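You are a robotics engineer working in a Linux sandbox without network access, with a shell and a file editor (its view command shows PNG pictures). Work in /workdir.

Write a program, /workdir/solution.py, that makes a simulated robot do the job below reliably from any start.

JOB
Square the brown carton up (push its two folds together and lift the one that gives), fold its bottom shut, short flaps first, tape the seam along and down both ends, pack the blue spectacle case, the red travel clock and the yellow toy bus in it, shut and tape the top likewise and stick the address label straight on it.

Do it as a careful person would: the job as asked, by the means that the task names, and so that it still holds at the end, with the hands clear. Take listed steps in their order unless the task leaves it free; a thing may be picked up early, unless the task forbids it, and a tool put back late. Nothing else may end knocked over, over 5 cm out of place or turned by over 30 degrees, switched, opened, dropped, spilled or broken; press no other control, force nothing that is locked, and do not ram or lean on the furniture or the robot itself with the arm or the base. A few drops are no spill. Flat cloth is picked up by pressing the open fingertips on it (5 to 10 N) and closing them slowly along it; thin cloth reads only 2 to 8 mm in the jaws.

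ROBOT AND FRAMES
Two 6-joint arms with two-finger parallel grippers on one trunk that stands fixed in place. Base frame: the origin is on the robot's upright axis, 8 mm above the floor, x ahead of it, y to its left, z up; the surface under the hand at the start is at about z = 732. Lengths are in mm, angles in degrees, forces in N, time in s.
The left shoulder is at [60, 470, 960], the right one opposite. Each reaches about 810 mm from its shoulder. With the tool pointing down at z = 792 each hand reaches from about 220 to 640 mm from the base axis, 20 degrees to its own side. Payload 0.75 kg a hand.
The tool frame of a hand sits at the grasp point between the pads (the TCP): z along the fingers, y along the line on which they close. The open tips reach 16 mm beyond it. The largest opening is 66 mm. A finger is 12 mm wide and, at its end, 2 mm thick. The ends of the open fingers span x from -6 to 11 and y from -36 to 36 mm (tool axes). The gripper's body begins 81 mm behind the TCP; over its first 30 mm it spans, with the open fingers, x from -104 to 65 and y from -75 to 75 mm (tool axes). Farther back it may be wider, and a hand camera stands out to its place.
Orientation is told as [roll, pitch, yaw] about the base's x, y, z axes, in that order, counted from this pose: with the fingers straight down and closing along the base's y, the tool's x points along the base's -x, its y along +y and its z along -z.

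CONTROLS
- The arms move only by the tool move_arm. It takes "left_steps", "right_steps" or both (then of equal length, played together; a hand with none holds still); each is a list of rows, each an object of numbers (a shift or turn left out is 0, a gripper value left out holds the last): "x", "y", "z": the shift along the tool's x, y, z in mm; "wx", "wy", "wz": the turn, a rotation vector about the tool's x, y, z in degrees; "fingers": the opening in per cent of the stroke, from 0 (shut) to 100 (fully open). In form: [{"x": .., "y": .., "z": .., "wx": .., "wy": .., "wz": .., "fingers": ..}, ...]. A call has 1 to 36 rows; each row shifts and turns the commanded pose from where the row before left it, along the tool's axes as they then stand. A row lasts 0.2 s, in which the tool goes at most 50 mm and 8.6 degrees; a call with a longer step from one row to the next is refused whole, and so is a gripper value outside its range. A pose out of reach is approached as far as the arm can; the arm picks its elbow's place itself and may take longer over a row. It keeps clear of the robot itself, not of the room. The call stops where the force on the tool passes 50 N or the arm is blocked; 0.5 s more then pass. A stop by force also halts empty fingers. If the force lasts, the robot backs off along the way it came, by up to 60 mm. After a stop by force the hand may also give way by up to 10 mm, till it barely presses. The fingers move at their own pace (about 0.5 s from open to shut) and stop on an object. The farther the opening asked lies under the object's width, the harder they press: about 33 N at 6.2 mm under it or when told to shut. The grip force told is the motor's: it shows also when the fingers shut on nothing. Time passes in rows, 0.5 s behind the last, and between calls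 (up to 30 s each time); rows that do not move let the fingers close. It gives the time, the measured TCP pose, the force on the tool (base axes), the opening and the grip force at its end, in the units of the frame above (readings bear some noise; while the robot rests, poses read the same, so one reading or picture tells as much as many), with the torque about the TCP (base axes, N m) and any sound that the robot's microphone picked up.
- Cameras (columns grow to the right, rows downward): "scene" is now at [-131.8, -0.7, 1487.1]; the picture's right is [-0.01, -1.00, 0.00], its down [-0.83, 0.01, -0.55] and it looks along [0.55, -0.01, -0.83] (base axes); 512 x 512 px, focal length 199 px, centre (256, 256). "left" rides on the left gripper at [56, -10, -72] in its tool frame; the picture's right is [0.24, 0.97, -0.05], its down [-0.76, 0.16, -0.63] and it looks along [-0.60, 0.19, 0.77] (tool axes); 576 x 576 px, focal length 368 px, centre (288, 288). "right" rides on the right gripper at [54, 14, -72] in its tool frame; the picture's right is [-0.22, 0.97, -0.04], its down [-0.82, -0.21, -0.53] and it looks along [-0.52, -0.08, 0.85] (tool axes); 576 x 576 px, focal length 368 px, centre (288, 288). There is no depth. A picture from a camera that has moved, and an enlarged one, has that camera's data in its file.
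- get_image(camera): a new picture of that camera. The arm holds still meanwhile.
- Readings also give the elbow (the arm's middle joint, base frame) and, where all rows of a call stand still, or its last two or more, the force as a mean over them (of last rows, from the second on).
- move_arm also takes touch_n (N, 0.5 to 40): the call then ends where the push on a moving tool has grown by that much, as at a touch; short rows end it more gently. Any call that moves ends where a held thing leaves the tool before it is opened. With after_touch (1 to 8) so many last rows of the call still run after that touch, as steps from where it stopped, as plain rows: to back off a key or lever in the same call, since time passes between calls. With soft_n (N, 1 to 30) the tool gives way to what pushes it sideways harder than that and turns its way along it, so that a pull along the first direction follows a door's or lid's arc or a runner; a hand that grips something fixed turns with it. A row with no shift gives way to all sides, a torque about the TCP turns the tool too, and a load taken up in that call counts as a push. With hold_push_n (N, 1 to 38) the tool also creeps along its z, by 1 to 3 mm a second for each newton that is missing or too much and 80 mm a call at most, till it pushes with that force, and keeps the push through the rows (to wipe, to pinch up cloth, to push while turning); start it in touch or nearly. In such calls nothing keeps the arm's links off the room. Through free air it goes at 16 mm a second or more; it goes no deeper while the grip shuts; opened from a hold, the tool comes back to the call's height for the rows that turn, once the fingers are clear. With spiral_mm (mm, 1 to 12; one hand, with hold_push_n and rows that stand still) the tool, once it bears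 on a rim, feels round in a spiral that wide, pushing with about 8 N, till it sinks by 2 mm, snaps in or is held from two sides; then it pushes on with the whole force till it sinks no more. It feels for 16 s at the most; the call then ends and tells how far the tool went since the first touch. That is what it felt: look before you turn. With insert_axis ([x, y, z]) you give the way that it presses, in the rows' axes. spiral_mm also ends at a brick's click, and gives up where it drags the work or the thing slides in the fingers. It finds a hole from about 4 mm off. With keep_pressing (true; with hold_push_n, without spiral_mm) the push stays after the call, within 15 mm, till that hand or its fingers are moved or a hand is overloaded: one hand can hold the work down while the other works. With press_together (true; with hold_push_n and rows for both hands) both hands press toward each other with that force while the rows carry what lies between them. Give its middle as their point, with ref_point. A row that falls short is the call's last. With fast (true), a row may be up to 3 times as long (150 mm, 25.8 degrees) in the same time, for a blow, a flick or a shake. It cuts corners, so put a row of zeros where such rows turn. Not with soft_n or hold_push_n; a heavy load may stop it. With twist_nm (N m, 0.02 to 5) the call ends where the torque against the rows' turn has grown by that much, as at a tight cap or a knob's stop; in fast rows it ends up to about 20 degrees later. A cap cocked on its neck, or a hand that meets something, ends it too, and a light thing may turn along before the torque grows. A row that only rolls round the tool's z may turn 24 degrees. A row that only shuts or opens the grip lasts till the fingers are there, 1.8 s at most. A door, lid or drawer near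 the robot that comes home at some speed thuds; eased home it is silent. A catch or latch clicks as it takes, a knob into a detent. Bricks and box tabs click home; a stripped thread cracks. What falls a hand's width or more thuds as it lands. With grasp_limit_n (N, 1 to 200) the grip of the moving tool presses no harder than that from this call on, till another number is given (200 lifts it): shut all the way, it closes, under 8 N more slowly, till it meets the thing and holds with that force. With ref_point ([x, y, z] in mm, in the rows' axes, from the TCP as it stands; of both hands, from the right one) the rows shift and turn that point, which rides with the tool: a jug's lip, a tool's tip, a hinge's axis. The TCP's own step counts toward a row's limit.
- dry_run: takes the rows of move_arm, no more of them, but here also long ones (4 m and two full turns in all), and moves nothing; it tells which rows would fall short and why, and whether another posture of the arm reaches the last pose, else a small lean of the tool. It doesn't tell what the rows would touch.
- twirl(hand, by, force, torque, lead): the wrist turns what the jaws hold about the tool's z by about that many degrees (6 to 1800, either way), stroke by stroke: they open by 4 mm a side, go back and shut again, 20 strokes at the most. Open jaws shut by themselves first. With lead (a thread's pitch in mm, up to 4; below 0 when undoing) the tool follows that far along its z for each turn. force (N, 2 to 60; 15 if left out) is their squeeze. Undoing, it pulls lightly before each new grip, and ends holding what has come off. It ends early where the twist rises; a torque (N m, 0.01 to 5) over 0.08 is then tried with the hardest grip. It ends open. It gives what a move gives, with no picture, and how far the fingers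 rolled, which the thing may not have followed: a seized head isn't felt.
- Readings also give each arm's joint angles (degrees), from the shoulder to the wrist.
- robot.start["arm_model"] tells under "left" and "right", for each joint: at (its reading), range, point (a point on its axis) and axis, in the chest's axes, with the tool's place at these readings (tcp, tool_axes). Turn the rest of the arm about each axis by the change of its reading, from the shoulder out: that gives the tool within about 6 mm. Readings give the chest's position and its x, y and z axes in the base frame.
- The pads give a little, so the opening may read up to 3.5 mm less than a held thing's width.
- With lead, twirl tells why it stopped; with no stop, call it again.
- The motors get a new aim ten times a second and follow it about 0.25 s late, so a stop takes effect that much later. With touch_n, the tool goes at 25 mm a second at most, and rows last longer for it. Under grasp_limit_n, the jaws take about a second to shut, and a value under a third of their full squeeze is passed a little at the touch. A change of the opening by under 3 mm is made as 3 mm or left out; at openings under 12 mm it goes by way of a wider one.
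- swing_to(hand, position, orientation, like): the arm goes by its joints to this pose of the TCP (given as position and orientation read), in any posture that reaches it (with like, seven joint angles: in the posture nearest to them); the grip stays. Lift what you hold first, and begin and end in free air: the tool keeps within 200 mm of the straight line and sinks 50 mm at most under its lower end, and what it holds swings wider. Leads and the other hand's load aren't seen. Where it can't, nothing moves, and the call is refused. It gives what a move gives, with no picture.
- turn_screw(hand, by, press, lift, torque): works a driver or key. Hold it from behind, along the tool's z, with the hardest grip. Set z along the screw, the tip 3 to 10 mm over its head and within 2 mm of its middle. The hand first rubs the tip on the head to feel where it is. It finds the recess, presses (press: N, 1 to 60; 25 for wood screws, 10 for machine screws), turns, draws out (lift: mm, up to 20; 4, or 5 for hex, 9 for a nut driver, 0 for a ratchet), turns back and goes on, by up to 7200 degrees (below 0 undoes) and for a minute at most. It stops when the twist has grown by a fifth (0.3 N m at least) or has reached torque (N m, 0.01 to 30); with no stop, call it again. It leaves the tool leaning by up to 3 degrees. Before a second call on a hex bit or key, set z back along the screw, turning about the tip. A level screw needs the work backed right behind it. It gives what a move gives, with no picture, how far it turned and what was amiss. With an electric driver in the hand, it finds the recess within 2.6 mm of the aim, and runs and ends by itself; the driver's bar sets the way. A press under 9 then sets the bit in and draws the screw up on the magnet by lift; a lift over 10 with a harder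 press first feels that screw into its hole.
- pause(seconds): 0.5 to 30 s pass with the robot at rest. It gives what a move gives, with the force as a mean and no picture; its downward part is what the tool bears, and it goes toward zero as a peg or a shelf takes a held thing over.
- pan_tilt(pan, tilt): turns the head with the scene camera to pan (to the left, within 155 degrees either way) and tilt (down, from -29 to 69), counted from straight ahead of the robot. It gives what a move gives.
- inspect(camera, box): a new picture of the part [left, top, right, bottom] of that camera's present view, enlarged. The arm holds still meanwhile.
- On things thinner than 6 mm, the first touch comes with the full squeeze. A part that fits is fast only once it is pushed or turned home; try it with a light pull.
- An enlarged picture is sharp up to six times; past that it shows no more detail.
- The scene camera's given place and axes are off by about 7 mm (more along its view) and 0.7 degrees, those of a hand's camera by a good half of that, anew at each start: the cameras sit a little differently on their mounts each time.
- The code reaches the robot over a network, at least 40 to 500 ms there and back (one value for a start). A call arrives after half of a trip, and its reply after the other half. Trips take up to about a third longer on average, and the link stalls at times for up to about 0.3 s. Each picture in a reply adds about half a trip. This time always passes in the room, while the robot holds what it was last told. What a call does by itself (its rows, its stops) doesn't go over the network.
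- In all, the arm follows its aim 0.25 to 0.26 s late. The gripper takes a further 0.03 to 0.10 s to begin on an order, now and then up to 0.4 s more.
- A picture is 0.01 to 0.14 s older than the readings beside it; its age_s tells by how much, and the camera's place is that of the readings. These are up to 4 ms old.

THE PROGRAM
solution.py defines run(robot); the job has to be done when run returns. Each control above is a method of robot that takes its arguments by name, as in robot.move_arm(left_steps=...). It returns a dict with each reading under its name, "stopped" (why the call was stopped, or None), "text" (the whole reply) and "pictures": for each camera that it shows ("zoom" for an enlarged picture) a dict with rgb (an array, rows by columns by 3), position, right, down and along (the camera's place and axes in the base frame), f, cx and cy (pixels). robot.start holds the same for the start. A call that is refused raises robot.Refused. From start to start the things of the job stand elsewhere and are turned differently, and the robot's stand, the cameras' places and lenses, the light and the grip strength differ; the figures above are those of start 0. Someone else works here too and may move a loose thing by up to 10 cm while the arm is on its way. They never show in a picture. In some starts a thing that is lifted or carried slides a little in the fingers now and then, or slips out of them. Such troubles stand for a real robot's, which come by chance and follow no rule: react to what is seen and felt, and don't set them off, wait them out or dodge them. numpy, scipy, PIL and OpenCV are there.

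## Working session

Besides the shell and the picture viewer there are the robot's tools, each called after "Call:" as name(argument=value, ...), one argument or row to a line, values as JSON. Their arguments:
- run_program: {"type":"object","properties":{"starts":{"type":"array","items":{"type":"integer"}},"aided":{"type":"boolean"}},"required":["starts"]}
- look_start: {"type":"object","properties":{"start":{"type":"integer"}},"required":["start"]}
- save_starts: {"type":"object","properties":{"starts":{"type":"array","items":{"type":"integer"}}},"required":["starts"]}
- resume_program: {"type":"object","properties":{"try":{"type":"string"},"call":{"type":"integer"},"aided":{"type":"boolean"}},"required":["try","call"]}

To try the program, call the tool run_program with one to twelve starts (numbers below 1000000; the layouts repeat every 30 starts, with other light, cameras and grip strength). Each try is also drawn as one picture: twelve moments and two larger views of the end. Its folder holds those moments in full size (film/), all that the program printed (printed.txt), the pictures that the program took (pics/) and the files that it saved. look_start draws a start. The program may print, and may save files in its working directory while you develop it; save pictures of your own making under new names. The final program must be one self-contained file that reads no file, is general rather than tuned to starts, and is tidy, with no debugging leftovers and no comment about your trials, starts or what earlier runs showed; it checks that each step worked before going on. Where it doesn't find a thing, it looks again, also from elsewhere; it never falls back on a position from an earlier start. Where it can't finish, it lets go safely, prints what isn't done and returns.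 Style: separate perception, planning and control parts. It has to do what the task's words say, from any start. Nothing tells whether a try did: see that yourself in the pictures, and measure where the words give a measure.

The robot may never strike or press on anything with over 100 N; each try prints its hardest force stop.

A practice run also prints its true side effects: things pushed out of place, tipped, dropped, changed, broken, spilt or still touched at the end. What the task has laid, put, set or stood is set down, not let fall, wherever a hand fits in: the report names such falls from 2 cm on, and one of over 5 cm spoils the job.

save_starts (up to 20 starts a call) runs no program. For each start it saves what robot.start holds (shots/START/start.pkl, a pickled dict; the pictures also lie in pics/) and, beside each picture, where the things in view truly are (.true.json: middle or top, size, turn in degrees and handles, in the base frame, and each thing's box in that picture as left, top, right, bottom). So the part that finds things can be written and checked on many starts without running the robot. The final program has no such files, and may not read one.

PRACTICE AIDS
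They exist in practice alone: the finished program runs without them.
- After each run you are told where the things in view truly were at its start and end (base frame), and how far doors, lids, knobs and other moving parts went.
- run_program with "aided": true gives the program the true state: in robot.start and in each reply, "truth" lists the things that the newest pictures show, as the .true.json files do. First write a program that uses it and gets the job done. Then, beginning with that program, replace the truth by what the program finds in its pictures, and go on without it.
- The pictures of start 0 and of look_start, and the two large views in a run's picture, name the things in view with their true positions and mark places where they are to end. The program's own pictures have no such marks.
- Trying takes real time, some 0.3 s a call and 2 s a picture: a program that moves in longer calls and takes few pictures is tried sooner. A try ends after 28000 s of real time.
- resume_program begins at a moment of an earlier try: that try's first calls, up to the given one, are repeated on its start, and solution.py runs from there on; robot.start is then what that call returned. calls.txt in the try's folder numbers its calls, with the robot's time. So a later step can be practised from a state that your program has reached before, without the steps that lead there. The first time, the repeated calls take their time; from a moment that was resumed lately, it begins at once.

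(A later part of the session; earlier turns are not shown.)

```bash
cd /workdir && cat > tmp/e.py <<'EOF'
import sys; sys.path.insert(0,'/workdir/dev')
from sub import *
between('g_','def tape_contrast','def shows_tape','''def tape_contrast(picture, carton, xs, zs):
    """How much warmer or redder a part of the tape's way is than the board to either side, at each of its points."""
    pixels = picture.project(carton.rim.at(grid(xs, zs, (-42, -12, 0, 12, 42))[:, (0, 2, 1)]))
    colours = Colours(picture, carton.middle)
    across = np.array([sample(tint, pixels).reshape(-1, 5) for tint in (colours.warmth, 2 * colours.redness)])
    return (across[..., 1:4].max(2) - across[..., ::4].max(2)).max(0)


''')
sub('d_','self.warmth, self.yellowness = warm, level[..., 1] - level[..., 2]','self.redness, self.warmth, self.yellowness = red, warm, warm - red')
sub('e_','''GUNS = GUN, GUN_ON_FACE, GUN_ON_ROLL, GUN_ON_ROLLER = Gun(0, 0), Gun(3, 177), Gun(22, -90), Gun(5, 90)
GUN_TIPPED = Gun(8, -102)       # from its face so far that it comes to rest on its roll
''','''FLAT_GUNS = GUN, GUN_ON_FACE = Gun(0, 0), Gun(3, 177)
GUNS_ON_EDGE = Gun(22, -90), Gun(5, 90), Gun(-47, -90)      # on two of its handle, its roll and its roller
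GUN_TIPPED = Gun(8, -102)                                   # from its face so far that it comes to rest on its roll
''')
sub('g_','(GUNS if kind is GUN else [kind])','(FLAT_GUNS + GUNS_ON_EDGE if kind is GUN else [kind])')
sub('l_','(30,) if gun.kind is GUN_ON_FACE else (0, 30)','(0, 30) if gun.kind is GUN else (30,)')
sub('l_','''def gun_way(gun, grasp):
    """The right hand's poses at a resting gun: on the handle, off it, and above it."""
    tool = gun.pose @ gun.kind.rest @ grasp
    off = tool @ upright(0, 0, -55 * (gun.kind is GUN_TIPPED), 0)
    return [tool, off, off.shifted(70 * UP)]


def gun_slack(scene, gun, grasp):
    """How well the right hand can pick the gun up where it rests, or lay it down there."""
    room = Room('right', scene.boxes(but=[GUN]) + [scene.carton.box, scene.top()], 54)
    return 1.5 * room.slack(gun_way(gun, grasp)[::2])
''','''def gun_room(scene):
    return Room('right', scene.boxes(but=[GUN]) + [scene.carton.box, scene.top()], 54)


def way_from_handle(tool, tipped):
    """The right hand's poses on the handle, off it, and above it."""
    off = tool @ upright(0, 0, -55 * tipped, 0)
    return [tool, off, off.shifted(70 * UP)]


def gun_way(gun, grasp):
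    return way_from_handle(gun.pose @ gun.kind.rest @ grasp, gun.kind is GUN_TIPPED)


def gun_slack(scene, gun, grasp):
    """How well the right hand can pick the gun up where it rests, or lay it down there."""
    return 1.5 * gun_room(scene).slack(gun_way(gun, grasp)[::2])
''')
between('l_','def toppled','def plan_gun_tow','''def tilted(gun, angle):
    """The own frame of a gun that stands on edge, once it is tilted toward its plate, or below 0 toward its face."""
    side = np.sign(gun.kind.rest.R[1, 2])
    edge = side * HUB[2] * (angle < 0) * EY
    return gun.pose @ Pose(edge, rot_x(side * angle)) @ upright(*-edge, 0) @ gun.kind.rest


def plan_fall(scene, gun, onto):
    """Where it comes to lie when it falls over, onto its plate or onto its face."""
    frame = tilted(gun, 90 if onto is GUN else -90)
    fallen = Thing(onto, upright(*frame.p[:2], scene.table, frame.yaw), np.ones(3), 0)
    return best_of([] if gun.kind in FLAT_GUNS else [fallen], least(functools.partial(resting_slacks, scene, gap=10)))


def tipping_way(gun, grasp):
    """The right hand's poses as it leads the gun over by the handle, so far that it will fall on its plate."""
    return [tilted(gun, angle) @ grasp for angle in (18, 36, 54)]


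def plan_tipping(scene, gun):
    """Where the gun then lies, and the grasp for that."""
    def slack(grasp):
        return 2 * gun_room(scene).slack(way_from_handle(tipping_way(gun, grasp)[-1], True))

    fall = plan_fall(scene, gun, GUN)
    grasp = best_of(carrying_grasps(scene, gun) if fall else [], slack)
    return grasp._replace(option=(fall.option, grasp.option))


def plan_toppling(scene, gun, onto):
    """Where it lies once it is pushed over, and the way of the push: high on the roll and rising, lest it slide."""
    fall = plan_fall(scene, gun, onto)
    if not fall:
        return fall
    hub = (gun.pose @ gun.kind.rest @ upright(*HUB * (1, 1, onto is GUN), 0)).shifted(gun.pose.R @ (-18, 0, 27))
    push = hub.R[:, 2] * (-1 if onto is GUN else 1) + 0.45 * UP
    way = plan_drag('right', hub.shifted(-28 * push), hub.shifted(78 * push), scene.boxes([GUN]) + [scene.carton.box])
    return way._replace(option=(fall.option, way.option))


''')
between('o_','    def leave_gun','    def topple_gun','''    def leave_gun(self, gun, way):
        self.release('right', min(self.arms['right'].width + 32, WIDEST))
        self.scene.things[GUN] = gun
        self.rig.move(step=15, right=way[1:])

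    def lay_gun(self, goal):
        way = gun_way(goal, self.gun_taken)
        self.travel('right', way[0].shifted(50 * UP))
        self.set_down('right', way[0], 11)
        self.leave_gun(goal, way)

    def tip_gun(self, fallen, grasp):
        way = tipping_way(self.scene.things[GUN], grasp)
        self.take_gun(grasp, lift=0)
        self.rig.move(step=8, turn=4, right=way)
        self.leave_gun(fallen, way_from_handle(way[-1], True))

''')
sub('o_','''            self.take_gun(grasp, lift=0)
            self.rig.move(step=10, right=gun_way(moved, grasp)[0])
            self.leave_gun(moved)
        elif toppling := plan_toppling(self.scene, gun, GUN_ON_FACE):''','''            way = gun_way(moved, grasp)
            self.take_gun(grasp, lift=0)
            self.rig.move(step=10, right=way[0])
            self.leave_gun(moved, way)
        elif toppling := plan_toppling(self.scene, gun, GUN) or plan_toppling(self.scene, gun, GUN_ON_FACE):''')
sub('o_','''        if toppling := plan_toppling(scene, gun):
            self.topple_gun(*toppling.option)''','''        if tipping := plan_tipping(scene, gun):
            self.tip_gun(*tipping.option)''')
sub('o_','lambda moved: plan_toppling(scene, moved).slack','lambda moved: plan_tipping(scene, moved).slack')
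EOF
python3 tmp/e.py
python3 - <<'EOF'
s=open('/workdir/src/z_dev.py').read()
if 'GUN_ON_NOSE' not in s:
    s=s.replace("LOG=open(","GUN_ON_ROLL,GUN_ON_ROLLER,GUN_ON_NOSE=GUNS_ON_EDGE\nLOG=open("); open('/workdir/src/z_dev.py','w').write(s)
s=open('/workdir/dev/lib.py').read()
if 'GUN_ON_NOSE' not in s:
    s+="GUN_ON_ROLL,GUN_ON_ROLLER,GUN_ON_NOSE=GUNS_ON_EDGE\n"; open('/workdir/dev/lib.py','w').write(s)
EOF
cat > dev/tip.py <<'EOF'
from cp import *
import time
lib.log=lambda *a:None
job=load_job('140_start208','shut_bottom'); sc=job.scene
rng=np.random.default_rng(1)
print(f0(sc.carton.base.p),sc.carton.base.yaw)
for kind,name in zip(GUNS_ON_EDGE+(GUN_ON_FACE,),('roll','roller','nose','face')):
    out=[]
    for k in range(12):
        g=Thing(kind,upright(rng.uniform(400,560),rng.uniform(-560,-380),sc.table,k*30)@upright(-150,0,0,0),np.ones(3),0)
        sc.things[GUN]=g; t=time.time()
        p=plan_tipping(sc,g); s=f'{p.slack:.1f}'
        if not p:
            gr=carrying_grasps(sc,g); kk=GUN_TIPPED if kind is GUN_ON_FACE else kind
            q=plan_gun_rest(sc,gr,kk,lambda m: plan_tipping(sc,m).slack); s=f'[f{plan_fall(sc,g,GUN).slack:.0f} g{len(gr)} m{q.slack:.1f}]'
        out.append(s+f'/{time.time()-t:.0f}s')
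    print(name,*out)
EOF
cd dev && OMP_NUM_THREADS=1 timeout 500 python3 tip.py
```

```text
[385, -86, 730] -28.199999999999996
roll [f0 g26 m2.9]/1s [f0 g15 m2.9]/1s [f0 g27 m2.9]/1s [f1 g27 m2.9]/1s [f1 g23 m2.9]/1s [f1 g15 m2.9]/1s [f0 g14 m2.9]/1s [f0 g21 m2.9]/1s [f0 g27 m2.9]/1s [f0 g27 m2.9]/1s 2.3/0s [f0 g27 m2.9]/1s
roller 0.4/0s [f0 g18 m0.7]/0s [f0 g18 m0.7]/0s [f0 g18 m0.7]/0s [f0 g16 m0.7]/0s [f0 g9 m0.6]/1s [f0 g10 m0.7]/0s [f0 g15 m0.7]/0s [f1 g16 m0.7]/1s [f1 g18 m0.7]/1s 0.3/0s [f0 g18 m0.7]/0s
nose [f0 g40 m4.7]/3s 2.6/0s 1.4/0s [f0 g42 m4.7]/3s [f1 g38 m4.7]/3s [f1 g18 m5.3]/3s [f0 g30 m4.7]/3s 0.1/0s 2.7/0s [f0 g34 m5.5]/3s [f0 g24 m4.7]/3s [f0 g42 m4.7]/3s
face [f0 g22 m0.9]/1s [f0 g33 m0.9]/1s [f0 g33 m0.9]/1s [f0 g33 m0.9]/1s [f0 g30 m0.7]/1s [f0 g18 m0.9]/1s [f0 g15 m0.9]/1s [f0 g22 m0.9]/1s [f0 g33 m0.9]/1s [f0 g33 m0.9]/1s [f0 g33 m0.9]/1s [f0 g31 m0.9]/1s
```

```bash
cd /workdir && cat > dev/tip2.py <<'EOF'
from cp import *
lib.log=lambda *a:None
job=load_job('140_start208','shut_bottom'); sc=job.scene
rng=np.random.default_rng(1)
print([ (k.name,f0(t.pose.p),round(t.pose.yaw)) for k,t in sc.things.items()])
for k in range(12):
    g=Thing(GUN_ON_ROLL,upright(rng.uniform(400,560),rng.uniform(-560,-380),sc.table,k*30)@upright(-150,0,0,0),np.ones(3),0)
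    fr=tilted(g,90); f=Thing(GUN, upright(*fr.p[:2], sc.table, fr.yaw), np.ones(3), 0)
    print(f0(g.middle),f0(f.middle),f1(list(resting_slacks(sc,f,10))))
EOF
cd dev && OMP_NUM_THREADS=1 python3 tip2.py; cd ..; cat > tmp/x.py <<'EOF'

_find_in=Scene.find_in
def _find_in2(s,p,kind,*a):
    t=_find_in(s,p,kind,*a)
    if t and kind is GUN: log('   KIND',(FLAT_GUNS+GUNS_ON_EDGE).index(t.kind), s.view.__self__.robot.fresh.get('red tape gun',{}).get('centre'))
    return t
Scene.find_in=_find_in2
def _drop(self,k):
    rng=np.random.default_rng(int(self.scene.table*1000)+k)
    sc=self.scene; gun=self.find_gun()
    grasp=best_of((gun_grasp(l) for l in (38,30,20,45)),lambda g: gun_slack(sc,gun,g)).needed
    self.take_gun(grasp)
    room=Room('right', sc.boxes(but=[GUN]) + [sc.carton.box, sc.top()], 26, gun_load(grasp))
    def poses():
        for _ in range(300):
            axes=rot_z(rng.uniform(-70,-20))@rot_y(rng.uniform(-55,45))@np.column_stack([-UP, EX, -EY])
            p=vec(rng.uniform(380,560),rng.uniform(-480,-280),sc.table+rng.uniform(50,130))
            if sc.edge_distance(p)>130: yield Pose(p-axes@ROLLER,axes)@grasp
    pose=room.choose(poses()).needed
    self.travel('right',pose)
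    self.rig.grip(right=66)
    log('DROPPED')
    try: self.check_hold('right')
    except Mishap: pass
    self.put_gun_back()
Job.drop1=lambda s:_drop(s,1)
Job.drop2=lambda s:_drop(s,2)
Job.drop3=lambda s:_drop(s,3)
EOF
python3 build.py get_ready,drop1,drop2,drop3 tmp/x.py
```

```text
[('leaflet', [773, -198, 730], 11), ('table', [666, -168, 730], 11), ('address label', [561, 88, 730], 12), ('spectacle case', [430, 269, 730], -93), ('travel clock', [306, 226, 730], -36), ('toy bus', [333, 118, 730], -131), ('tape gun', [474, -579, 730], 18)]
[467, -358, 809] [481, -437, 758] [-1.5, 14.8, 1.0]
[395, -370, 809] [446, -431, 758] [-2.9, 11.8, 1.0]
[416, -481, 809] [491, -509, 758] [-1.2, 14.4, 1.0]
[502, -501, 809] [580, -487, 758] [3.7, 8.8, 1.0]
[469, -583, 809] [530, -532, 758] [2.3, 19.1, 1.0]
[518, -497, 809] [545, -422, 758] [2.7, 7.3, 1.0]
[468, -449, 809] [454, -370, 758] [-0.7, 9.2, 1.0]
[477, -497, 809] [425, -437, 758] [-3.5, 8.7, 1.0]
[455, -490, 809] [381, -463, 758] [-5.5, 4.5, 1.0]
[463, -498, 809] [385, -512, 758] [-4.8, 9.2, 1.0]
[539, -481, 809] [478, -533, 758] [0.3, 17.3, 1.0]
[480, -350, 809] [453, -424, 758] [-0.8, 13.3, 1.0]
```

Call:
run_program(
  starts=[211,217,208,167,220,212,213,214,215,218],
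  aided=true,
)

```text
start 211: the program ran to its end; ended at 223 s after 96 calls; force stops 0; side effects: none; picture: runs/147_start211/film.png
truly, at the start (base frame, mm): blue spectacle case middle [379.0, 180.0, 756.0], turned -50.0 degrees; brown carton inside top [316.0, -294.0, 812.0], turned -58.0 degrees; red travel clock middle [481.0, 92.0, 751.0], turned -58.0 degrees; yellow toy bus middle [360.0, -28.0, 757.0], turned -12.0 degrees; address label middle [475.0, -39.0, 814.0], turned -88.0 degrees; brown carton back bottom flap middle [355.0, -435.0, 749.0], turned to 0.0 degrees (shut 90.0, open 0.0); brown carton front bottom flap middle [281.0, -317.0, 740.0], turned to 0.0 degrees (shut 90.0, open 0.0); brown carton back wall middle [428.0, -389.0, 749.0], turned to 178.0 degrees (shut 90.0, open 0.0); brown carton left bottom flap middle [265.0, -285.0, 747.0], turned to 0.0 degrees (shut 90.0, open 0.0); brown carton left wall middle [335.0, -241.0, 747.0], turned to 2.0 degrees (shut 90.0, open 0.0); brown carton back top flap middle [501.0, -344.0, 749.0], turned to 0.0 degrees (shut 90.0, open 0.0); brown carton front top flap middle [427.0, -225.0, 740.0], turned to 0.0 degrees (shut 90.0, open 0.0); brown carton left top flap middle [405.0, -197.0, 747.0], turned to 0.0 degrees (shut 90.0, open 0.0); red tape gun middle [395.0, -605.0, 767.0], turned 20.0 degrees; parcel leaflet middle [701.0, -335.0, 871.0], turned -93.0 degrees; label feeder middle [501.0, -38.0, 776.0], turned -88.0 degrees
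truly, at the end (base frame, mm): brown carton middle [353.0, -270.0, 744.0], turned -58.0 degrees; blue spectacle case middle [379.0, 180.0, 756.0], turned -50.0 degrees; brown carton inside top [317.0, -296.0, 816.0], turned -58.0 degrees; red travel clock middle [481.0, 92.0, 751.0], turned -58.0 degrees; yellow toy bus middle [360.0, -28.0, 757.0], turned -12.0 degrees; address label middle [475.0, -39.0, 814.0], turned -88.0 degrees; brown carton left wall middle [335.0, -241.0, 751.0], turned to 2.0 degrees (shut 90.0, open 0.0); brown carton left top flap middle [404.0, -197.0, 751.0], turned to 0.2 degrees (shut 90.0, open 0.0); label feeder middle [501.0, -38.0, 776.0], turned -88.0 degrees; brown carton left bottom flap middle [265.0, -285.0, 752.0], turned to -0.1 degrees (shut 90.0, open 0.0); brown carton front top flap middle [426.0, -225.0, 744.0], turned to 0.2 degrees (shut 90.0, open 0.0); brown carton front bottom flap middle [280.0, -316.0, 744.0], turned to 0.4 degrees (shut 90.0, open 0.0); red tape gun middle [427.0, -376.0, 777.0], turned -19.0 degrees; brown carton back wall middle [427.0, -389.0, 748.0], turned to 178.0 degrees (shut 90.0, open 0.0); brown carton back top flap middle [501.0, -343.0, 748.0], turned to 0.3 degrees (shut 90.0, open 0.0)
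truly, parts that move: brown carton back bottom flap turns from 90 (shut) to 0 (open) degrees: 0 at the start, 0 to 0.2 on the way, 0.2 at the end; brown carton front bottom flap turns from 90 (shut) to 0 (open) degrees: 0 at the start, 0 to 0.4 on the way, 0.4 at the end; brown carton back wall turns from 90 (shut) to 0 (open) degrees: 178 at the start, 178 to 178 on the way, 178 at the end; brown carton left bottom flap turns from 90 (shut) to 0 (open) degrees: 0 at the start, -0.1 to 0 on the way, -0.1 at the end; brown carton left wall turns from 90 (shut) to 0 (open) degrees: 2 at the start, 2 to 2 on the way, 2 at the end; brown carton back top flap turns from 90 (shut) to 0 (open) degrees: 0 at the start, 0 to 0.3 on the way, 0.3 at the end; brown carton front top flap turns from 90 (shut) to 0 (open) degrees: 0 at the start, 0 to 0.2 on the way, 0.2 at the end; brown carton left top flap turns from 90 (shut) to 0 (open) degrees: 0 at the start, 0 to 0.2 on the way, 0.2 at the end
FAILED drop1 #96 Trouble('the tape gun is nowhere to be seen')

start 217: the program ran to its end; ended at 592 s after 258 calls; force stops 0; side effects: none; picture: runs/147_start217/film.png
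truly, at the start (base frame, mm): brown carton middle [450.0, -135.0, 742.0], turned -83.0 degrees; blue spectacle case middle [340.0, 236.0, 757.0], turned -102.0 degrees; brown carton inside top [406.0, -141.0, 814.0], turned -83.0 degrees; red travel clock middle [529.0, 280.0, 753.0], turned 81.0 degrees; yellow toy bus middle [321.0, 82.0, 761.0], turned -157.0 degrees; address label middle [573.0, 134.0, 815.0], turned -91.0 degrees; brown carton left bottom flap middle [364.0, -111.0, 748.0], turned to 0.0 degrees (shut 90.0, open 0.0); brown carton front bottom flap middle [364.0, -146.0, 742.0], turned to 0.0 degrees (shut 90.0, open 0.0); brown carton left wall middle [445.0, -100.0, 748.0], turned to 2.0 degrees (shut 90.0, open 0.0); brown carton back bottom flap middle [383.0, -285.0, 751.0], turned to 0.0 degrees (shut 90.0, open 0.0); brown carton back wall middle [468.0, -274.0, 751.0], turned to 178.0 degrees (shut 90.0, open 0.0); brown carton left top flap middle [527.0, -90.0, 748.0], turned to 0.0 degrees (shut 90.0, open 0.0); label feeder middle [599.0, 134.0, 778.0], turned -91.0 degrees; brown carton front top flap middle [536.0, -124.0, 742.0], turned to 0.0 degrees (shut 90.0, open 0.0); brown carton back top flap middle [554.0, -263.0, 751.0], turned to 0.0 degrees (shut 90.0, open 0.0)
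truly, at the end (base frame, mm): brown carton middle [447.0, -134.0, 746.0], turned -82.0 degrees; blue spectacle case middle [340.0, 236.0, 757.0], turned -102.0 degrees; brown carton inside top [403.0, -143.0, 817.0], turned -82.0 degrees; red travel clock middle [529.0, 280.0, 753.0], turned 81.0 degrees; yellow toy bus middle [321.0, 82.0, 761.0], turned -157.0 degrees; address label middle [573.0, 134.0, 815.0], turned -91.0 degrees; brown carton left bottom flap middle [361.0, -112.0, 753.0], turned to 0.2 degrees (shut 90.0, open 0.0); brown carton front bottom flap middle [362.0, -147.0, 746.0], turned to 0.1 degrees (shut 90.0, open 0.0); brown carton left wall middle [442.0, -100.0, 753.0], turned to 2.0 degrees (shut 90.0, open 0.0); brown carton back bottom flap middle [382.0, -285.0, 750.0], turned to -0.4 degrees (shut 90.0, open 0.0); brown carton left top flap middle [524.0, -88.0, 753.0], turned to -0.6 degrees (shut 90.0, open 0.0); brown carton front top flap middle [533.0, -122.0, 746.0], turned to 0.8 degrees (shut 90.0, open 0.0); brown carton back wall middle [468.0, -273.0, 749.0], turned to 178.0 degrees (shut 90.0, open 0.0); red tape gun middle [510.0, -292.0, 779.0], turned -82.0 degrees; brown carton back top flap middle [553.0, -260.0, 749.0], turned to -0.0 degrees (shut 90.0, open 0.0); label feeder middle [599.0, 134.0, 778.0], turned -91.0 degrees
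truly, parts that move: brown carton left bottom flap turns from 90 (shut) to 0 (open) degrees: 0 at the start, 0 to 0.3 on the way, 0.2 at the end; brown carton front bottom flap turns from 90 (shut) to 0 (open) degrees: 0 at the start, 0 to 0.1 on the way, 0.1 at the end; brown carton left wall turns from 90 (shut) to 0 (open) degrees: 2 at the start, 2 to 2 on the way, 2 at the end; brown carton back bottom flap turns from 90 (shut) to 0 (open) degrees: 0 at the start, -0.4 to 0.1 on the way, -0.4 at the end; brown carton back wall turns from 90 (shut) to 0 (open) degrees: 178 at the start, 178 to 178 on the way, 178 at the end; brown carton left top flap turns from 90 (shut) to 0 (open) degrees: 0 at the start, -0.6 to 0.3 on the way, -0.6 at the end; brown carton front top flap turns from 90 (shut) to 0 (open) degrees: 0 at the start, 0 to 0.8 on the way, 0.8 at the end; brown carton back top flap turns from 90 (shut) to 0 (open) degrees: 0 at the start, 0 to 0.2 on the way, -0 at the end
Once more, since the tape gun had to be turned over.
Once more, since the tape gun had to be turned over.
Once more, since the tape gun had to be turned over.
Once more, since the tape gun had to be turned over.
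Once more, since the tape gun had to be turned over.
Once more, since the tape gun had to be turned over.
Once more, since the tape gun had to be turned over.
Once more, since the tape gun had to be turned over.
Once more, since the tape gun had to be turned over.
Once more, since the tape gun was not at its place.
FAILED drop2 #258 Trouble('the tape gun is nowhere to be seen')

start 208: the program ran to its end; ended at 233 s after 97 calls; force stops 0; side effects: none; picture: runs/147_start208/film.png
truly, at the start (base frame, mm): brown carton middle [480.0, -118.0, 732.0], turned -96.0 degrees; blue spectacle case middle [431.0, 268.0, 749.0], turned -93.0 degrees; brown carton inside top [435.0, -113.0, 804.0], turned -96.0 degrees; red travel clock middle [306.0, 226.0, 743.0], turned 143.0 degrees; yellow toy bus middle [331.0, 117.0, 751.0], turned -132.0 degrees; address label middle [561.0, 87.0, 805.0], turned -78.0 degrees; brown carton left bottom flap middle [402.0, -74.0, 738.0], turned to 0.0 degrees (shut 90.0, open 0.0); brown carton front bottom flap middle [394.0, -109.0, 732.0], turned to 0.0 degrees (shut 90.0, open 0.0); brown carton left wall middle [484.0, -84.0, 738.0], turned to 2.0 degrees (shut 90.0, open 0.0); brown carton back bottom flap middle [378.0, -248.0, 741.0], turned to 0.0 degrees (shut 90.0, open 0.0); brown carton back wall middle [464.0, -257.0, 741.0], turned to 178.0 degrees (shut 90.0, open 0.0); brown carton left top flap middle [566.0, -93.0, 738.0], turned to 0.0 degrees (shut 90.0, open 0.0); brown carton front top flap middle [565.0, -128.0, 732.0], turned to 0.0 degrees (shut 90.0, open 0.0); brown carton back top flap middle [550.0, -267.0, 741.0], turned to 0.0 degrees (shut 90.0, open 0.0); label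 feeder middle [587.0, 92.0, 768.0], turned -78.0 degrees
truly, at the end (base frame, mm): blue spectacle case middle [431.0, 268.0, 749.0], turned -93.0 degrees; brown carton inside top [435.0, -116.0, 807.0], turned -97.0 degrees; red travel clock middle [306.0, 226.0, 743.0], turned 143.0 degrees; yellow toy bus middle [331.0, 117.0, 751.0], turned -132.0 degrees; address label middle [561.0, 87.0, 805.0], turned -78.0 degrees; brown carton left bottom flap middle [402.0, -74.0, 743.0], turned to 0.1 degrees (shut 90.0, open 0.0); brown carton front bottom flap middle [394.0, -109.0, 736.0], turned to 0.1 degrees (shut 90.0, open 0.0); brown carton left wall middle [484.0, -84.0, 743.0], turned to 2.0 degrees (shut 90.0, open 0.0); brown carton back bottom flap middle [378.0, -248.0, 739.0], turned to 0.4 degrees (shut 90.0, open 0.0); red tape gun middle [415.0, -296.0, 788.0], turned 117.0 degrees; brown carton back wall middle [464.0, -258.0, 740.0], turned to 178.0 degrees (shut 90.0, open 0.0); brown carton left top flap middle [566.0, -93.0, 743.0], turned to 0.1 degrees (shut 90.0, open 0.0); brown carton front top flap middle [566.0, -128.0, 736.0], turned to 0.2 degrees (shut 90.0, open 0.0); label feeder middle [587.0, 92.0, 768.0], turned -78.0 degrees; brown carton back top flap middle [550.0, -267.0, 739.0], turned to 0.1 degrees (shut 90.0, open 0.0)
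truly, parts that move: brown carton left bottom flap turns from 90 (shut) to 0 (open) degrees: 0 at the start, 0 to 0.1 on the way, 0.1 at the end; brown carton front bottom flap turns from 90 (shut) to 0 (open) degrees: 0 at the start, 0 to 0.1 on the way, 0.1 at the end; brown carton left wall turns from 90 (shut) to 0 (open) degrees: 2 at the start, 2 to 2 on the way, 2 at the end; brown carton back bottom flap turns from 90 (shut) to 0 (open) degrees: 0 at the start, 0 to 0.4 on the way, 0.4 at the end; brown carton back wall turns from 90 (shut) to 0 (open) degrees: 178 at the start, 178 to 178 on the way, 178 at the end; brown carton left top flap turns from 90 (shut) to 0 (open) degrees: 0 at the start, 0 to 0.1 on the way, 0.1 at the end; brown carton front top flap turns from 90 (shut) to 0 (open) degrees: 0 at the start, 0 to 0.2 on the way, 0.2 at the end; brown carton back top flap turns from 90 (shut) to 0 (open) degrees: 0 at the start, 0 to 0.1 on the way, 0.1 at the end
FAILED drop1 #97 Trouble('the tape gun is nowhere to be seen')

start 167: the program ran to its end; ended at 539 s after 239 calls; force stops 0; side effects: none; picture: runs/147_start167/film.png
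truly, at the start (base frame, mm): brown carton middle [393.0, -90.0, 751.0], turned -99.0 degrees; blue spectacle case middle [341.0, 110.0, 768.0], turned -87.0 degrees; brown carton inside top [349.0, -83.0, 823.0], turned -99.0 degrees; red travel clock middle [490.0, 281.0, 763.0], turned -161.0 degrees; yellow toy bus middle [320.0, 335.0, 768.0], turned -118.0 degrees; address label middle [551.0, 56.0, 824.0], turned -58.0 degrees; brown carton front bottom flap middle [307.0, -77.0, 751.0], turned to 0.0 degrees (shut 90.0, open 0.0); brown carton left bottom flap middle [316.0, -43.0, 757.0], turned to 0.0 degrees (shut 90.0, open 0.0); brown carton left wall middle [398.0, -55.0, 757.0], turned to 2.0 degrees (shut 90.0, open 0.0); brown carton back bottom flap middle [287.0, -215.0, 760.0], turned to 0.0 degrees (shut 90.0, open 0.0); brown carton back wall middle [372.0, -228.0, 760.0], turned to 178.0 degrees (shut 90.0, open 0.0); brown carton left top flap middle [479.0, -67.0, 757.0], turned to 0.0 degrees (shut 90.0, open 0.0); brown carton front top flap middle [478.0, -103.0, 751.0], turned to 0.0 degrees (shut 90.0, open 0.0); brown carton back top flap middle [457.0, -241.0, 760.0], turned to 0.0 degrees (shut 90.0, open 0.0); label feeder middle [573.0, 69.0, 787.0], turned -58.0 degrees; red tape gun middle [420.0, -486.0, 778.0], turned 45.0 degrees
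truly, at the end (base frame, mm): brown carton middle [393.0, -90.0, 751.0], turned -99.0 degrees; blue spectacle case middle [341.0, 110.0, 768.0], turned -87.0 degrees; brown carton inside top [349.0, -83.0, 823.0], turned -99.0 degrees; red travel clock middle [490.0, 281.0, 763.0], turned -161.0 degrees; yellow toy bus middle [320.0, 335.0, 768.0], turned -118.0 degrees; address label middle [551.0, 56.0, 824.0], turned -58.0 degrees; red tape gun middle [426.0, -488.0, 778.0], turned 42.0 degrees
truly, parts that move: brown carton front bottom flap turns from 90 (shut) to 0 (open) degrees: 0 at the start, 0 to 0 on the way, 0 at the end; brown carton left bottom flap turns from 90 (shut) to 0 (open) degrees: 0 at the start, 0 to 0 on the way, 0 at the end; brown carton left wall turns from 90 (shut) to 0 (open) degrees: 2 at the start, 2 to 2 on the way, 2 at the end; brown carton back bottom flap turns from 90 (shut) to 0 (open) degrees: 0 at the start, 0 to 0 on the way, 0 at the end; brown carton back wall turns from 90 (shut) to 0 (open) degrees: 178 at the start, 178 to 178 on the way, 178 at the end; brown carton left top flap turns from 90 (shut) to 0 (open) degrees: 0 at the start, 0 to 0 on the way, 0 at the end; brown carton front top flap turns from 90 (shut) to 0 (open) degrees: 0 at the start, 0 to 0 on the way, 0 at the end; brown carton back top flap turns from 90 (shut) to 0 (open) degrees: 0 at the start, 0 to 0 on the way, 0 at the end
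Once more, since the tape gun had to be turned over.
Once more, since the tape gun had to be turned over.
Once more, since the tape gun was not at its place.
Once more, since the tape gun had to be turned over.
Once more, since the tape gun had to be turned over.
Once more, since the tape gun was not at its place.
Once more, since the tape gun had to be turned over.
Once more, since the tape gun had to be turned over.
Once more, since the tape gun was not at its place.

start 220: the program ran to its end; ended at 268 s after 124 calls; force stops 0; side effects: none; picture: runs/147_start220/film.png
truly, at the start (base frame, mm): blue spectacle case middle [388.0, 142.0, 763.0], turned 30.0 degrees; brown carton inside top [359.0, -156.0, 819.0], turned -109.0 degrees; red travel clock middle [526.0, 250.0, 760.0], turned 143.0 degrees; yellow toy bus middle [367.0, 28.0, 766.0], turned 27.0 degrees; address label middle [551.0, 71.0, 821.0], turned -95.0 degrees; brown carton back top flap middle [438.0, -330.0, 756.0], turned to 0.0 degrees (shut 90.0, open 0.0); brown carton back wall middle [357.0, -303.0, 756.0], turned to 178.0 degrees (shut 90.0, open 0.0); brown carton front top flap middle [483.0, -198.0, 748.0], turned to 0.0 degrees (shut 90.0, open 0.0); brown carton left top flap middle [491.0, -163.0, 754.0], turned to 0.0 degrees (shut 90.0, open 0.0); brown carton left wall middle [413.0, -137.0, 754.0], turned to 2.0 degrees (shut 90.0, open 0.0); brown carton back bottom flap middle [275.0, -275.0, 756.0], turned to 0.0 degrees (shut 90.0, open 0.0); brown carton front bottom flap middle [320.0, -142.0, 748.0], turned to 0.0 degrees (shut 90.0, open 0.0); brown carton left bottom flap middle [335.0, -110.0, 754.0], turned to 0.0 degrees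 (shut 90.0, open 0.0); red tape gun middle [456.0, -530.0, 775.0], turned -2.0 degrees; parcel leaflet middle [765.0, -346.0, 878.0], turned -88.0 degrees; label feeder middle [577.0, 68.0, 783.0], turned -95.0 degrees
truly, at the end (base frame, mm): brown carton middle [401.0, -169.0, 748.0], turned -108.0 degrees; blue spectacle case middle [385.0, 152.0, 763.0], turned 24.0 degrees; brown carton inside top [359.0, -155.0, 819.0], turned -108.0 degrees; red travel clock middle [526.0, 250.0, 760.0], turned 143.0 degrees; yellow toy bus middle [359.0, 48.0, 766.0], turned 57.0 degrees; address label middle [551.0, 71.0, 821.0], turned -95.0 degrees; brown carton back wall middle [357.0, -302.0, 756.0], turned to 178.0 degrees (shut 90.0, open 0.0); brown carton back bottom flap middle [275.0, -275.0, 756.0], turned to -0.1 degrees (shut 90.0, open 0.0)
truly, parts that move: brown carton back top flap turns from 90 (shut) to 0 (open) degrees: 0 at the start, 0 to 0.4 on the way, 0.4 at the end; brown carton back wall turns from 90 (shut) to 0 (open) degrees: 178 at the start, 178 to 178 on the way, 178 at the end; brown carton front top flap turns from 90 (shut) to 0 (open) degrees: 0 at the start, 0 to 0 on the way, -0 at the end; brown carton left top flap turns from 90 (shut) to 0 (open) degrees: 0 at the start, 0 to 0.4 on the way, 0.4 at the end; brown carton left wall turns from 90 (shut) to 0 (open) degrees: 2 at the start, 2 to 2 on the way, 2 at the end; brown carton back bottom flap turns from 90 (shut) to 0 (open) degrees: 0 at the start, -0.1 to 0 on the way, -0.1 at the end; brown carton front bottom flap turns from 90 (shut) to 0 (open) degrees: 0 at the start, 0 to 0.3 on the way, 0.3 at the end; brown carton left bottom flap turns from 90 (shut) to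 0 (open) degrees: 0 at the start, 0 to 0 on the way, 0 at the end
Once more, since the tape gun was not at its place.
Once more, since the tape gun was not at its place.
FAILED drop2 #124 Trouble('the tape gun is out of reach')

start 212: the program ran to its end; ended at 248 s after 108 calls; force stops 0; side effects: none; picture: runs/147_start212/film.png
truly, at the start (base frame, mm): brown carton middle [417.0, -183.0, 732.0], turned -78.0 degrees; blue spectacle case middle [318.0, 267.0, 749.0], turned 62.0 degrees; brown carton inside top [374.0, -192.0, 804.0], turned -78.0 degrees; red travel clock middle [546.0, 268.0, 744.0], turned 137.0 degrees; yellow toy bus middle [423.0, 77.0, 749.0], turned -21.0 degrees; address label middle [584.0, 51.0, 806.0], turned -57.0 degrees; brown carton left bottom flap middle [329.0, -166.0, 739.0], turned to 0.0 degrees (shut 90.0, open 0.0); brown carton left wall middle [410.0, -149.0, 739.0], turned to 2.0 degrees (shut 90.0, open 0.0); brown carton front bottom flap middle [333.0, -201.0, 732.0], turned to 0.0 degrees (shut 90.0, open 0.0); brown carton left top flap middle [491.0, -131.0, 739.0], turned to 0.0 degrees (shut 90.0, open 0.0); label feeder middle [606.0, 65.0, 768.0], turned -57.0 degrees; brown carton front top flap middle [502.0, -165.0, 732.0], turned to 0.0 degrees (shut 90.0, open 0.0); brown carton back bottom flap middle [362.0, -338.0, 741.0], turned to 0.0 degrees (shut 90.0, open 0.0); brown carton back wall middle [446.0, -320.0, 741.0], turned to 178.0 degrees (shut 90.0, open 0.0); brown carton back top flap middle [531.0, -302.0, 741.0], turned to 0.0 degrees (shut 90.0, open 0.0)
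truly, at the end (base frame, mm): brown carton middle [407.0, -175.0, 736.0], turned -78.0 degrees; blue spectacle case middle [318.0, 267.0, 749.0], turned 62.0 degrees; brown carton inside top [364.0, -187.0, 808.0], turned -78.0 degrees; red travel clock middle [546.0, 268.0, 744.0], turned 137.0 degrees; yellow toy bus middle [423.0, 77.0, 749.0], turned -21.0 degrees; address label middle [584.0, 51.0, 806.0], turned -57.0 degrees; brown carton left bottom flap middle [319.0, -158.0, 744.0], turned to -0.2 degrees (shut 90.0, open 0.0); brown carton front bottom flap middle [322.0, -192.0, 736.0], turned to 0.4 degrees (shut 90.0, open 0.0); brown carton left wall middle [400.0, -141.0, 744.0], turned to 2.0 degrees (shut 90.0, open 0.0); brown carton left top flap middle [481.0, -124.0, 744.0], turned to -0.5 degrees (shut 90.0, open 0.0); brown carton front top flap middle [492.0, -158.0, 737.0], turned to 0.9 degrees (shut 90.0, open 0.0); brown carton back bottom flap middle [351.0, -330.0, 740.0], turned to 0.1 degrees (shut 90.0, open 0.0); brown carton back wall middle [435.0, -312.0, 740.0], turned to 178.0 degrees (shut 90.0, open 0.0); label feeder middle [606.0, 65.0, 768.0], turned -57.0 degrees; red tape gun middle [517.0, -348.0, 788.0], turned 142.0 degrees; brown carton back top flap middle [520.0, -295.0, 740.0], turned to 0.3 degrees (shut 90.0, open 0.0)
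truly, parts that move: brown carton left bottom flap turns from 90 (shut) to 0 (open) degrees: 0 at the start, -0.2 to 0 on the way, -0.2 at the end; brown carton left wall turns from 90 (shut) to 0 (open) degrees: 2 at the start, 2 to 2 on the way, 2 at the end; brown carton front bottom flap turns from 90 (shut) to 0 (open) degrees: 0 at the start, 0 to 0.4 on the way, 0.4 at the end; brown carton left top flap turns from 90 (shut) to 0 (open) degrees: 0 at the start, -0.5 to 0 on the way, -0.5 at the end; brown carton front top flap turns from 90 (shut) to 0 (open) degrees: 0 at the start, 0 to 0.9 on the way, 0.9 at the end; brown carton back bottom flap turns from 90 (shut) to 0 (open) degrees: 0 at the start, 0 to 0.1 on the way, 0.1 at the end; brown carton back wall turns from 90 (shut) to 0 (open) degrees: 178 at the start, 178 to 178 on the way, 178 at the end; brown carton back top flap turns from 90 (shut) to 0 (open) degrees: 0 at the start, 0 to 0.3 on the way, 0.3 at the end
Once more, since the right hand has missed or lost what it was to hold.
FAILED drop1 #108 Trouble('the tape gun is nowhere to be seen')

start 213: the program ran to its end; ended at 434 s after 189 calls; force stops 0; side effects: none; picture: runs/147_start213/film.png
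truly, at the start (base frame, mm): brown carton middle [365.0, -286.0, 739.0], turned -88.0 degrees; blue spectacle case middle [415.0, 109.0, 754.0], turned -143.0 degrees; brown carton inside top [321.0, -287.0, 811.0], turned -88.0 degrees; red travel clock middle [542.0, 88.0, 750.0], turned -95.0 degrees; yellow toy bus middle [378.0, -53.0, 759.0], turned 178.0 degrees; address label middle [586.0, -107.0, 812.0], turned -79.0 degrees; brown carton back wall middle [370.0, -425.0, 748.0], turned to 178.0 degrees (shut 90.0, open 0.0); brown carton back top flap middle [457.0, -422.0, 748.0], turned to 0.0 degrees (shut 90.0, open 0.0); brown carton front top flap middle [452.0, -283.0, 739.0], turned to 0.0 degrees (shut 90.0, open 0.0); brown carton left wall middle [364.0, -251.0, 745.0], turned to 2.0 degrees (shut 90.0, open 0.0); brown carton left top flap middle [447.0, -248.0, 745.0], turned to 0.0 degrees (shut 90.0, open 0.0); brown carton back bottom flap middle [284.0, -429.0, 748.0], turned to 0.0 degrees (shut 90.0, open 0.0); brown carton front bottom flap middle [279.0, -289.0, 739.0], turned to 0.0 degrees (shut 90.0, open 0.0); brown carton left bottom flap middle [282.0, -253.0, 745.0], turned to 0.0 degrees (shut 90.0, open 0.0); parcel leaflet middle [726.0, -440.0, 870.0], turned -102.0 degrees; label feeder middle [612.0, -102.0, 775.0], turned -79.0 degrees
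truly, at the end (base frame, mm): brown carton middle [253.0, -267.0, 739.0], turned -66.0 degrees; blue spectacle case middle [415.0, 109.0, 754.0], turned -143.0 degrees; brown carton inside top [212.0, -285.0, 811.0], turned -66.0 degrees; red travel clock middle [542.0, 88.0, 750.0], turned -95.0 degrees; yellow toy bus middle [378.0, -53.0, 759.0], turned 178.0 degrees; address label middle [586.0, -107.0, 812.0], turned -79.0 degrees; brown carton back bottom flap middle [230.0, -430.0, 748.0], turned to -0.3 degrees (shut 90.0, open 0.0); red tape gun middle [343.0, -692.0, 766.0], turned 46.0 degrees; brown carton back wall middle [309.0, -395.0, 748.0], turned to 178.0 degrees (shut 90.0, open 0.0); brown carton back top flap middle [388.0, -360.0, 747.0], turned to 0.7 degrees (shut 90.0, open 0.0)
truly, parts that move: brown carton back wall turns from 90 (shut) to 0 (open) degrees: 178 at the start, 178 to 178 on the way, 178 at the end; brown carton back top flap turns from 90 (shut) to 0 (open) degrees: 0 at the start, 0 to 0.7 on the way, 0.7 at the end; brown carton front top flap turns from 90 (shut) to 0 (open) degrees: 0 at the start, 0 to 0.4 on the way, 0.4 at the end; brown carton left wall turns from 90 (shut) to 0 (open) degrees: 2 at the start, 2 to 2 on the way, 2 at the end; brown carton left top flap turns from 90 (shut) to 0 (open) degrees: 0 at the start, 0 to 0 on the way, -0 at the end; brown carton back bottom flap turns from 90 (shut) to 0 (open) degrees: 0 at the start, -0.3 to 0 on the way, -0.3 at the end; brown carton front bottom flap turns from 90 (shut) to 0 (open) degrees: 0 at the start, 0 to 0.3 on the way, 0.3 at the end; brown carton left bottom flap turns from 90 (shut) to 0 (open) degrees: 0 at the start, 0 to 0 on the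 way, 0 at the end
Once more, since the tape gun was not at its place.
Once more, since the right hand has missed or lost what it was to hold.
Once more, since the tape gun had to be turned over.
Once more, since the tape gun had to be turned over.
Once more, since the tape gun was not at its place.
Once more, since the tape gun was not at its place.

start 214: the program ran to its end; ended at 560 s after 247 calls; force stops 0; side effects: none; picture: runs/147_start214/film.png
truly, at the start (base frame, mm): blue spectacle case middle [366.0, 375.0, 760.0], turned -109.0 degrees; brown carton inside top [400.0, 7.0, 816.0], turned -138.0 degrees; red travel clock middle [483.0, 356.0, 756.0], turned -135.0 degrees; yellow toy bus middle [307.0, 162.0, 764.0], turned 124.0 degrees; address label middle [455.0, 172.0, 818.0], turned -74.0 degrees; brown carton back wall middle [324.0, -119.0, 753.0], turned to 178.0 degrees (shut 90.0, open 0.0); brown carton back bottom flap middle [267.0, -54.0, 753.0], turned to 0.0 degrees (shut 90.0, open 0.0); brown carton back top flap middle [382.0, -184.0, 753.0], turned to 0.0 degrees (shut 90.0, open 0.0); brown carton front bottom flap middle [372.0, 38.0, 744.0], turned to 0.0 degrees (shut 90.0, open 0.0); label feeder middle [480.0, 179.0, 780.0], turned -74.0 degrees; brown carton left wall middle [455.0, -3.0, 750.0], turned to 2.0 degrees (shut 90.0, open 0.0); brown carton left bottom flap middle [401.0, 59.0, 750.0], turned to 0.0 degrees (shut 90.0, open 0.0); brown carton front top flap middle [486.0, -91.0, 744.0], turned to 0.0 degrees (shut 90.0, open 0.0); brown carton left top flap middle [510.0, -64.0, 750.0], turned to 0.0 degrees (shut 90.0, open 0.0); red tape gun middle [406.0, -407.0, 771.0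], turned 53.0 degrees
truly, at the end (base frame, mm): blue spectacle case middle [366.0, 375.0, 760.0], turned -109.0 degrees; brown carton inside top [359.0, 22.0, 816.0], turned -162.0 degrees; red travel clock middle [483.0, 356.0, 756.0], turned -135.0 degrees; yellow toy bus middle [307.0, 162.0, 764.0], turned 124.0 degrees; address label middle [455.0, 172.0, 818.0], turned -74.0 degrees; red tape gun middle [410.0, -413.0, 771.0], turned 51.0 degrees; label feeder middle [480.0, 179.0, 780.0], turned -74.0 degrees
truly, parts that move: brown carton back wall turns from 90 (shut) to 0 (open) degrees: 178 at the start, 178 to 178 on the way, 178 at the end; brown carton back bottom flap turns from 90 (shut) to 0 (open) degrees: 0 at the start, 0 to 0 on the way, 0 at the end; brown carton back top flap turns from 90 (shut) to 0 (open) degrees: 0 at the start, 0 to 0 on the way, 0 at the end; brown carton front bottom flap turns from 90 (shut) to 0 (open) degrees: 0 at the start, 0 to 0 on the way, 0 at the end; brown carton left wall turns from 90 (shut) to 0 (open) degrees: 2 at the start, 2 to 2 on the way, 2 at the end; brown carton left bottom flap turns from 90 (shut) to 0 (open) degrees: 0 at the start, 0 to 0 on the way, 0 at the end; brown carton front top flap turns from 90 (shut) to 0 (open) degrees: 0 at the start, 0 to 0 on the way, 0 at the end; brown carton left top flap turns from 90 (shut) to 0 (open) degrees: 0 at the start, 0 to 0 on the way, 0 at the end
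Once more, since the tape gun had to be turned over.
Once more, since the tape gun had to be turned over.
Once more, since the right hand has missed or lost what it was to hold.
Once more, since the right hand has missed or lost what it was to hold.
Once more, since the tape gun was not at its place.
Once more, since the tape gun had to be turned over.
Once more, since the tape gun is not where it was.
Once more, since the tape gun had to be turned over.
Once more, since the tape gun was not at its place.
Once more, since the right hand has missed or lost what it was to hold.
Once more, since the tape gun was not at its place.

start 215: the program ran to its end; ended at 556 s after 217 calls; force stops 0; side effects: none; picture: runs/147_start215/film.png
truly, at the start (base frame, mm): brown carton middle [360.0, -204.0, 747.0], turned -89.0 degrees; blue spectacle case middle [367.0, 181.0, 764.0], turned -167.0 degrees; brown carton inside top [315.0, -205.0, 819.0], turned -89.0 degrees; red travel clock middle [522.0, 252.0, 758.0], turned -119.0 degrees; yellow toy bus middle [310.0, -5.0, 764.0], turned 15.0 degrees; address label middle [515.0, -9.0, 821.0], turned -69.0 degrees; brown carton left wall middle [359.0, -169.0, 754.0], turned to 2.0 degrees (shut 90.0, open 0.0); brown carton left bottom flap middle [277.0, -170.0, 754.0], turned to 0.0 degrees (shut 90.0, open 0.0); brown carton back wall middle [362.0, -344.0, 756.0], turned to 178.0 degrees (shut 90.0, open 0.0); brown carton front bottom flap middle [273.0, -205.0, 747.0], turned to 0.0 degrees (shut 90.0, open 0.0); brown carton back bottom flap middle [275.0, -345.0, 756.0], turned to 0.0 degrees (shut 90.0, open 0.0); brown carton left top flap middle [442.0, -168.0, 754.0],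 turned to 0.0 degrees (shut 90.0, open 0.0); brown carton front top flap middle [446.0, -203.0, 747.0], turned to 0.0 degrees (shut 90.0, open 0.0); brown carton back top flap middle [448.0, -343.0, 756.0], turned to 0.0 degrees (shut 90.0, open 0.0); label feeder middle [540.0, 0.0, 783.0], turned -69.0 degrees; parcel leaflet middle [719.0, -318.0, 878.0], turned -85.0 degrees
truly, at the end (base frame, mm): brown carton middle [358.0, -203.0, 747.0], turned -93.0 degrees; blue spectacle case middle [367.0, 181.0, 764.0], turned -167.0 degrees; brown carton inside top [314.0, -201.0, 819.0], turned -93.0 degrees; red travel clock middle [522.0, 252.0, 758.0], turned -119.0 degrees; yellow toy bus middle [310.0, -5.0, 764.0], turned 15.0 degrees; address label middle [515.0, -9.0, 821.0], turned -69.0 degrees; brown carton left bottom flap middle [278.0, -164.0, 754.0], turned to 0.1 degrees (shut 90.0, open 0.0); brown carton front bottom flap middle [272.0, -199.0, 747.0], turned to 0.0 degrees (shut 90.0, open 0.0); brown carton left wall middle [360.0, -168.0, 754.0], turned to 2.0 degrees (shut 90.0, open 0.0); brown carton left top flap middle [442.0, -172.0, 754.0], turned to 0.1 degrees (shut 90.0, open 0.0); red tape gun middle [421.0, -275.0, 804.0], turned 153.0 degrees; brown carton front top flap middle [445.0, -207.0, 747.0], turned to 0.0 degrees (shut 90.0, open 0.0); label feeder middle [540.0, 0.0, 783.0], turned -69.0 degrees; brown carton back bottom flap middle [265.0, -339.0, 756.0], turned to 0.0 degrees (shut 90.0, open 0.0); brown carton back wall middle [352.0, -343.0, 756.0], turned to 178.0 degrees (shut 90.0, open 0.0); brown carton back top flap middle [438.0, -347.0, 756.0], turned to 0.5 degrees (shut 90.0, open 0.0)
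truly, parts that move: brown carton left wall turns from 90 (shut) to 0 (open) degrees: 2 at the start, 2 to 2 on the way, 2 at the end; brown carton left bottom flap turns from 90 (shut) to 0 (open) degrees: 0 at the start, 0 to 0.1 on the way, 0.1 at the end; brown carton back wall turns from 90 (shut) to 0 (open) degrees: 178 at the start, 178 to 178 on the way, 178 at the end; brown carton front bottom flap turns from 90 (shut) to 0 (open) degrees: 0 at the start, 0 to 0 on the way, 0 at the end; brown carton back bottom flap turns from 90 (shut) to 0 (open) degrees: 0 at the start, 0 to 0 on the way, 0 at the end; brown carton left top flap turns from 90 (shut) to 0 (open) degrees: 0 at the start, 0 to 0.1 on the way, 0.1 at the end; brown carton front top flap turns from 90 (shut) to 0 (open) degrees: 0 at the start, 0 to 0 on the way, 0 at the end; brown carton back top flap turns from 90 (shut) to 0 (open) degrees: 0 at the start, 0 to 0.5 on the way, 0.5 at the end
Once more, since the tape gun had to be turned over.
Once more, since the tape gun had to be turned over.
Once more, since the tape gun was not at its place.
Once more, since the tape gun had to be turned over.
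Once more, since the tape gun had to be turned over.
Once more, since the tape gun was not at its place.
Once more, since the tape gun is not where it was.
FAILED drop3 #217 Trouble('the tape gun is nowhere to be seen')

start 218: the program ran to its end; ended at 217 s after 96 calls; force stops 0; side effects: none; picture: runs/147_start218/film.png
truly, at the start (base frame, mm): brown carton middle [437.0, -151.0, 735.0], turned -91.0 degrees; blue spectacle case middle [570.0, 256.0, 751.0], turned 130.0 degrees; brown carton inside top [393.0, -150.0, 807.0], turned -91.0 degrees; red travel clock middle [433.0, 32.0, 746.0], turned 152.0 degrees; yellow toy bus middle [473.0, 128.0, 752.0], turned 114.0 degrees; address label middle [580.0, 29.0, 808.0], turned -97.0 degrees; brown carton front bottom flap middle [351.0, -149.0, 735.0], turned to 0.0 degrees (shut 90.0, open 0.0); brown carton left bottom flap middle [356.0, -114.0, 741.0], turned to 0.0 degrees (shut 90.0, open 0.0); brown carton left wall middle [438.0, -116.0, 741.0], turned to 2.0 degrees (shut 90.0, open 0.0); brown carton back bottom flap middle [348.0, -289.0, 744.0], turned to 0.0 degrees (shut 90.0, open 0.0); brown carton back wall middle [434.0, -291.0, 744.0], turned to 178.0 degrees (shut 90.0, open 0.0); brown carton left top flap middle [520.0, -118.0, 741.0], turned to 0.0 degrees (shut 90.0, open 0.0); brown carton front top flap middle [523.0, -153.0, 735.0], turned to 0.0 degrees (shut 90.0, open 0.0); brown carton back top flap middle [520.0, -293.0, 744.0], turned to 0.0 degrees (shut 90.0, open 0.0); label feeder middle [606.0, 26.0, 771.0], turned -97.0 degrees; parcel leaflet middle [745.0, -335.0, 866.0], turned -88.0 degrees
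truly, at the end (base frame, mm): brown carton middle [435.0, -151.0, 735.0], turned -91.0 degrees; blue spectacle case middle [570.0, 256.0, 751.0], turned 130.0 degrees; brown carton inside top [390.0, -150.0, 807.0], turned -91.0 degrees; red travel clock middle [384.0, 79.0, 746.0], turned 151.0 degrees; yellow toy bus middle [473.0, 128.0, 752.0], turned 114.0 degrees; address label middle [580.0, 29.0, 808.0], turned -97.0 degrees; brown carton left bottom flap middle [353.0, -114.0, 741.0], turned to 0.4 degrees (shut 90.0, open 0.0); brown carton front bottom flap middle [349.0, -149.0, 735.0], turned to -0.0 degrees (shut 90.0, open 0.0); brown carton left wall middle [436.0, -115.0, 741.0], turned to 2.0 degrees (shut 90.0, open 0.0); brown carton back bottom flap middle [346.0, -289.0, 744.0], turned to -0.1 degrees (shut 90.0, open 0.0); brown carton left top flap middle [518.0, -117.0, 742.0], turned to -0.6 degrees (shut 90.0, open 0.0); brown carton front top flap middle [521.0, -152.0, 736.0], turned to 1.1 degrees (shut 90.0, open 0.0); red tape gun middle [476.0, -232.0, 772.0], turned -33.0 degrees; brown carton back wall middle [433.0, -290.0, 744.0], turned to 178.0 degrees (shut 90.0, open 0.0); label feeder middle [606.0, 26.0, 771.0], turned -97.0 degrees; brown carton back top flap middle [519.0, -292.0, 743.0], turned to 0.5 degrees (shut 90.0, open 0.0)
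truly, parts that move: brown carton front bottom flap turns from 90 (shut) to 0 (open) degrees: 0 at the start, 0 to 0 on the way, -0 at the end; brown carton left bottom flap turns from 90 (shut) to 0 (open) degrees: 0 at the start, 0 to 0.4 on the way, 0.4 at the end; brown carton left wall turns from 90 (shut) to 0 (open) degrees: 2 at the start, 2 to 2 on the way, 2 at the end; brown carton back bottom flap turns from 90 (shut) to 0 (open) degrees: 0 at the start, -0.1 to 0 on the way, -0.1 at the end; brown carton back wall turns from 90 (shut) to 0 (open) degrees: 178 at the start, 178 to 178 on the way, 178 at the end; brown carton left top flap turns from 90 (shut) to 0 (open) degrees: 0 at the start, -0.6 to 0 on the way, -0.6 at the end; brown carton front top flap turns from 90 (shut) to 0 (open) degrees: 0 at the start, 0 to 1.1 on the way, 1.1 at the end; brown carton back top flap turns from 90 (shut) to 0 (open) degrees: 0 at the start, 0 to 0.5 on the way, 0.5 at the end
FAILED drop1 #96 Trouble('the tape gun is nowhere to be seen')
```

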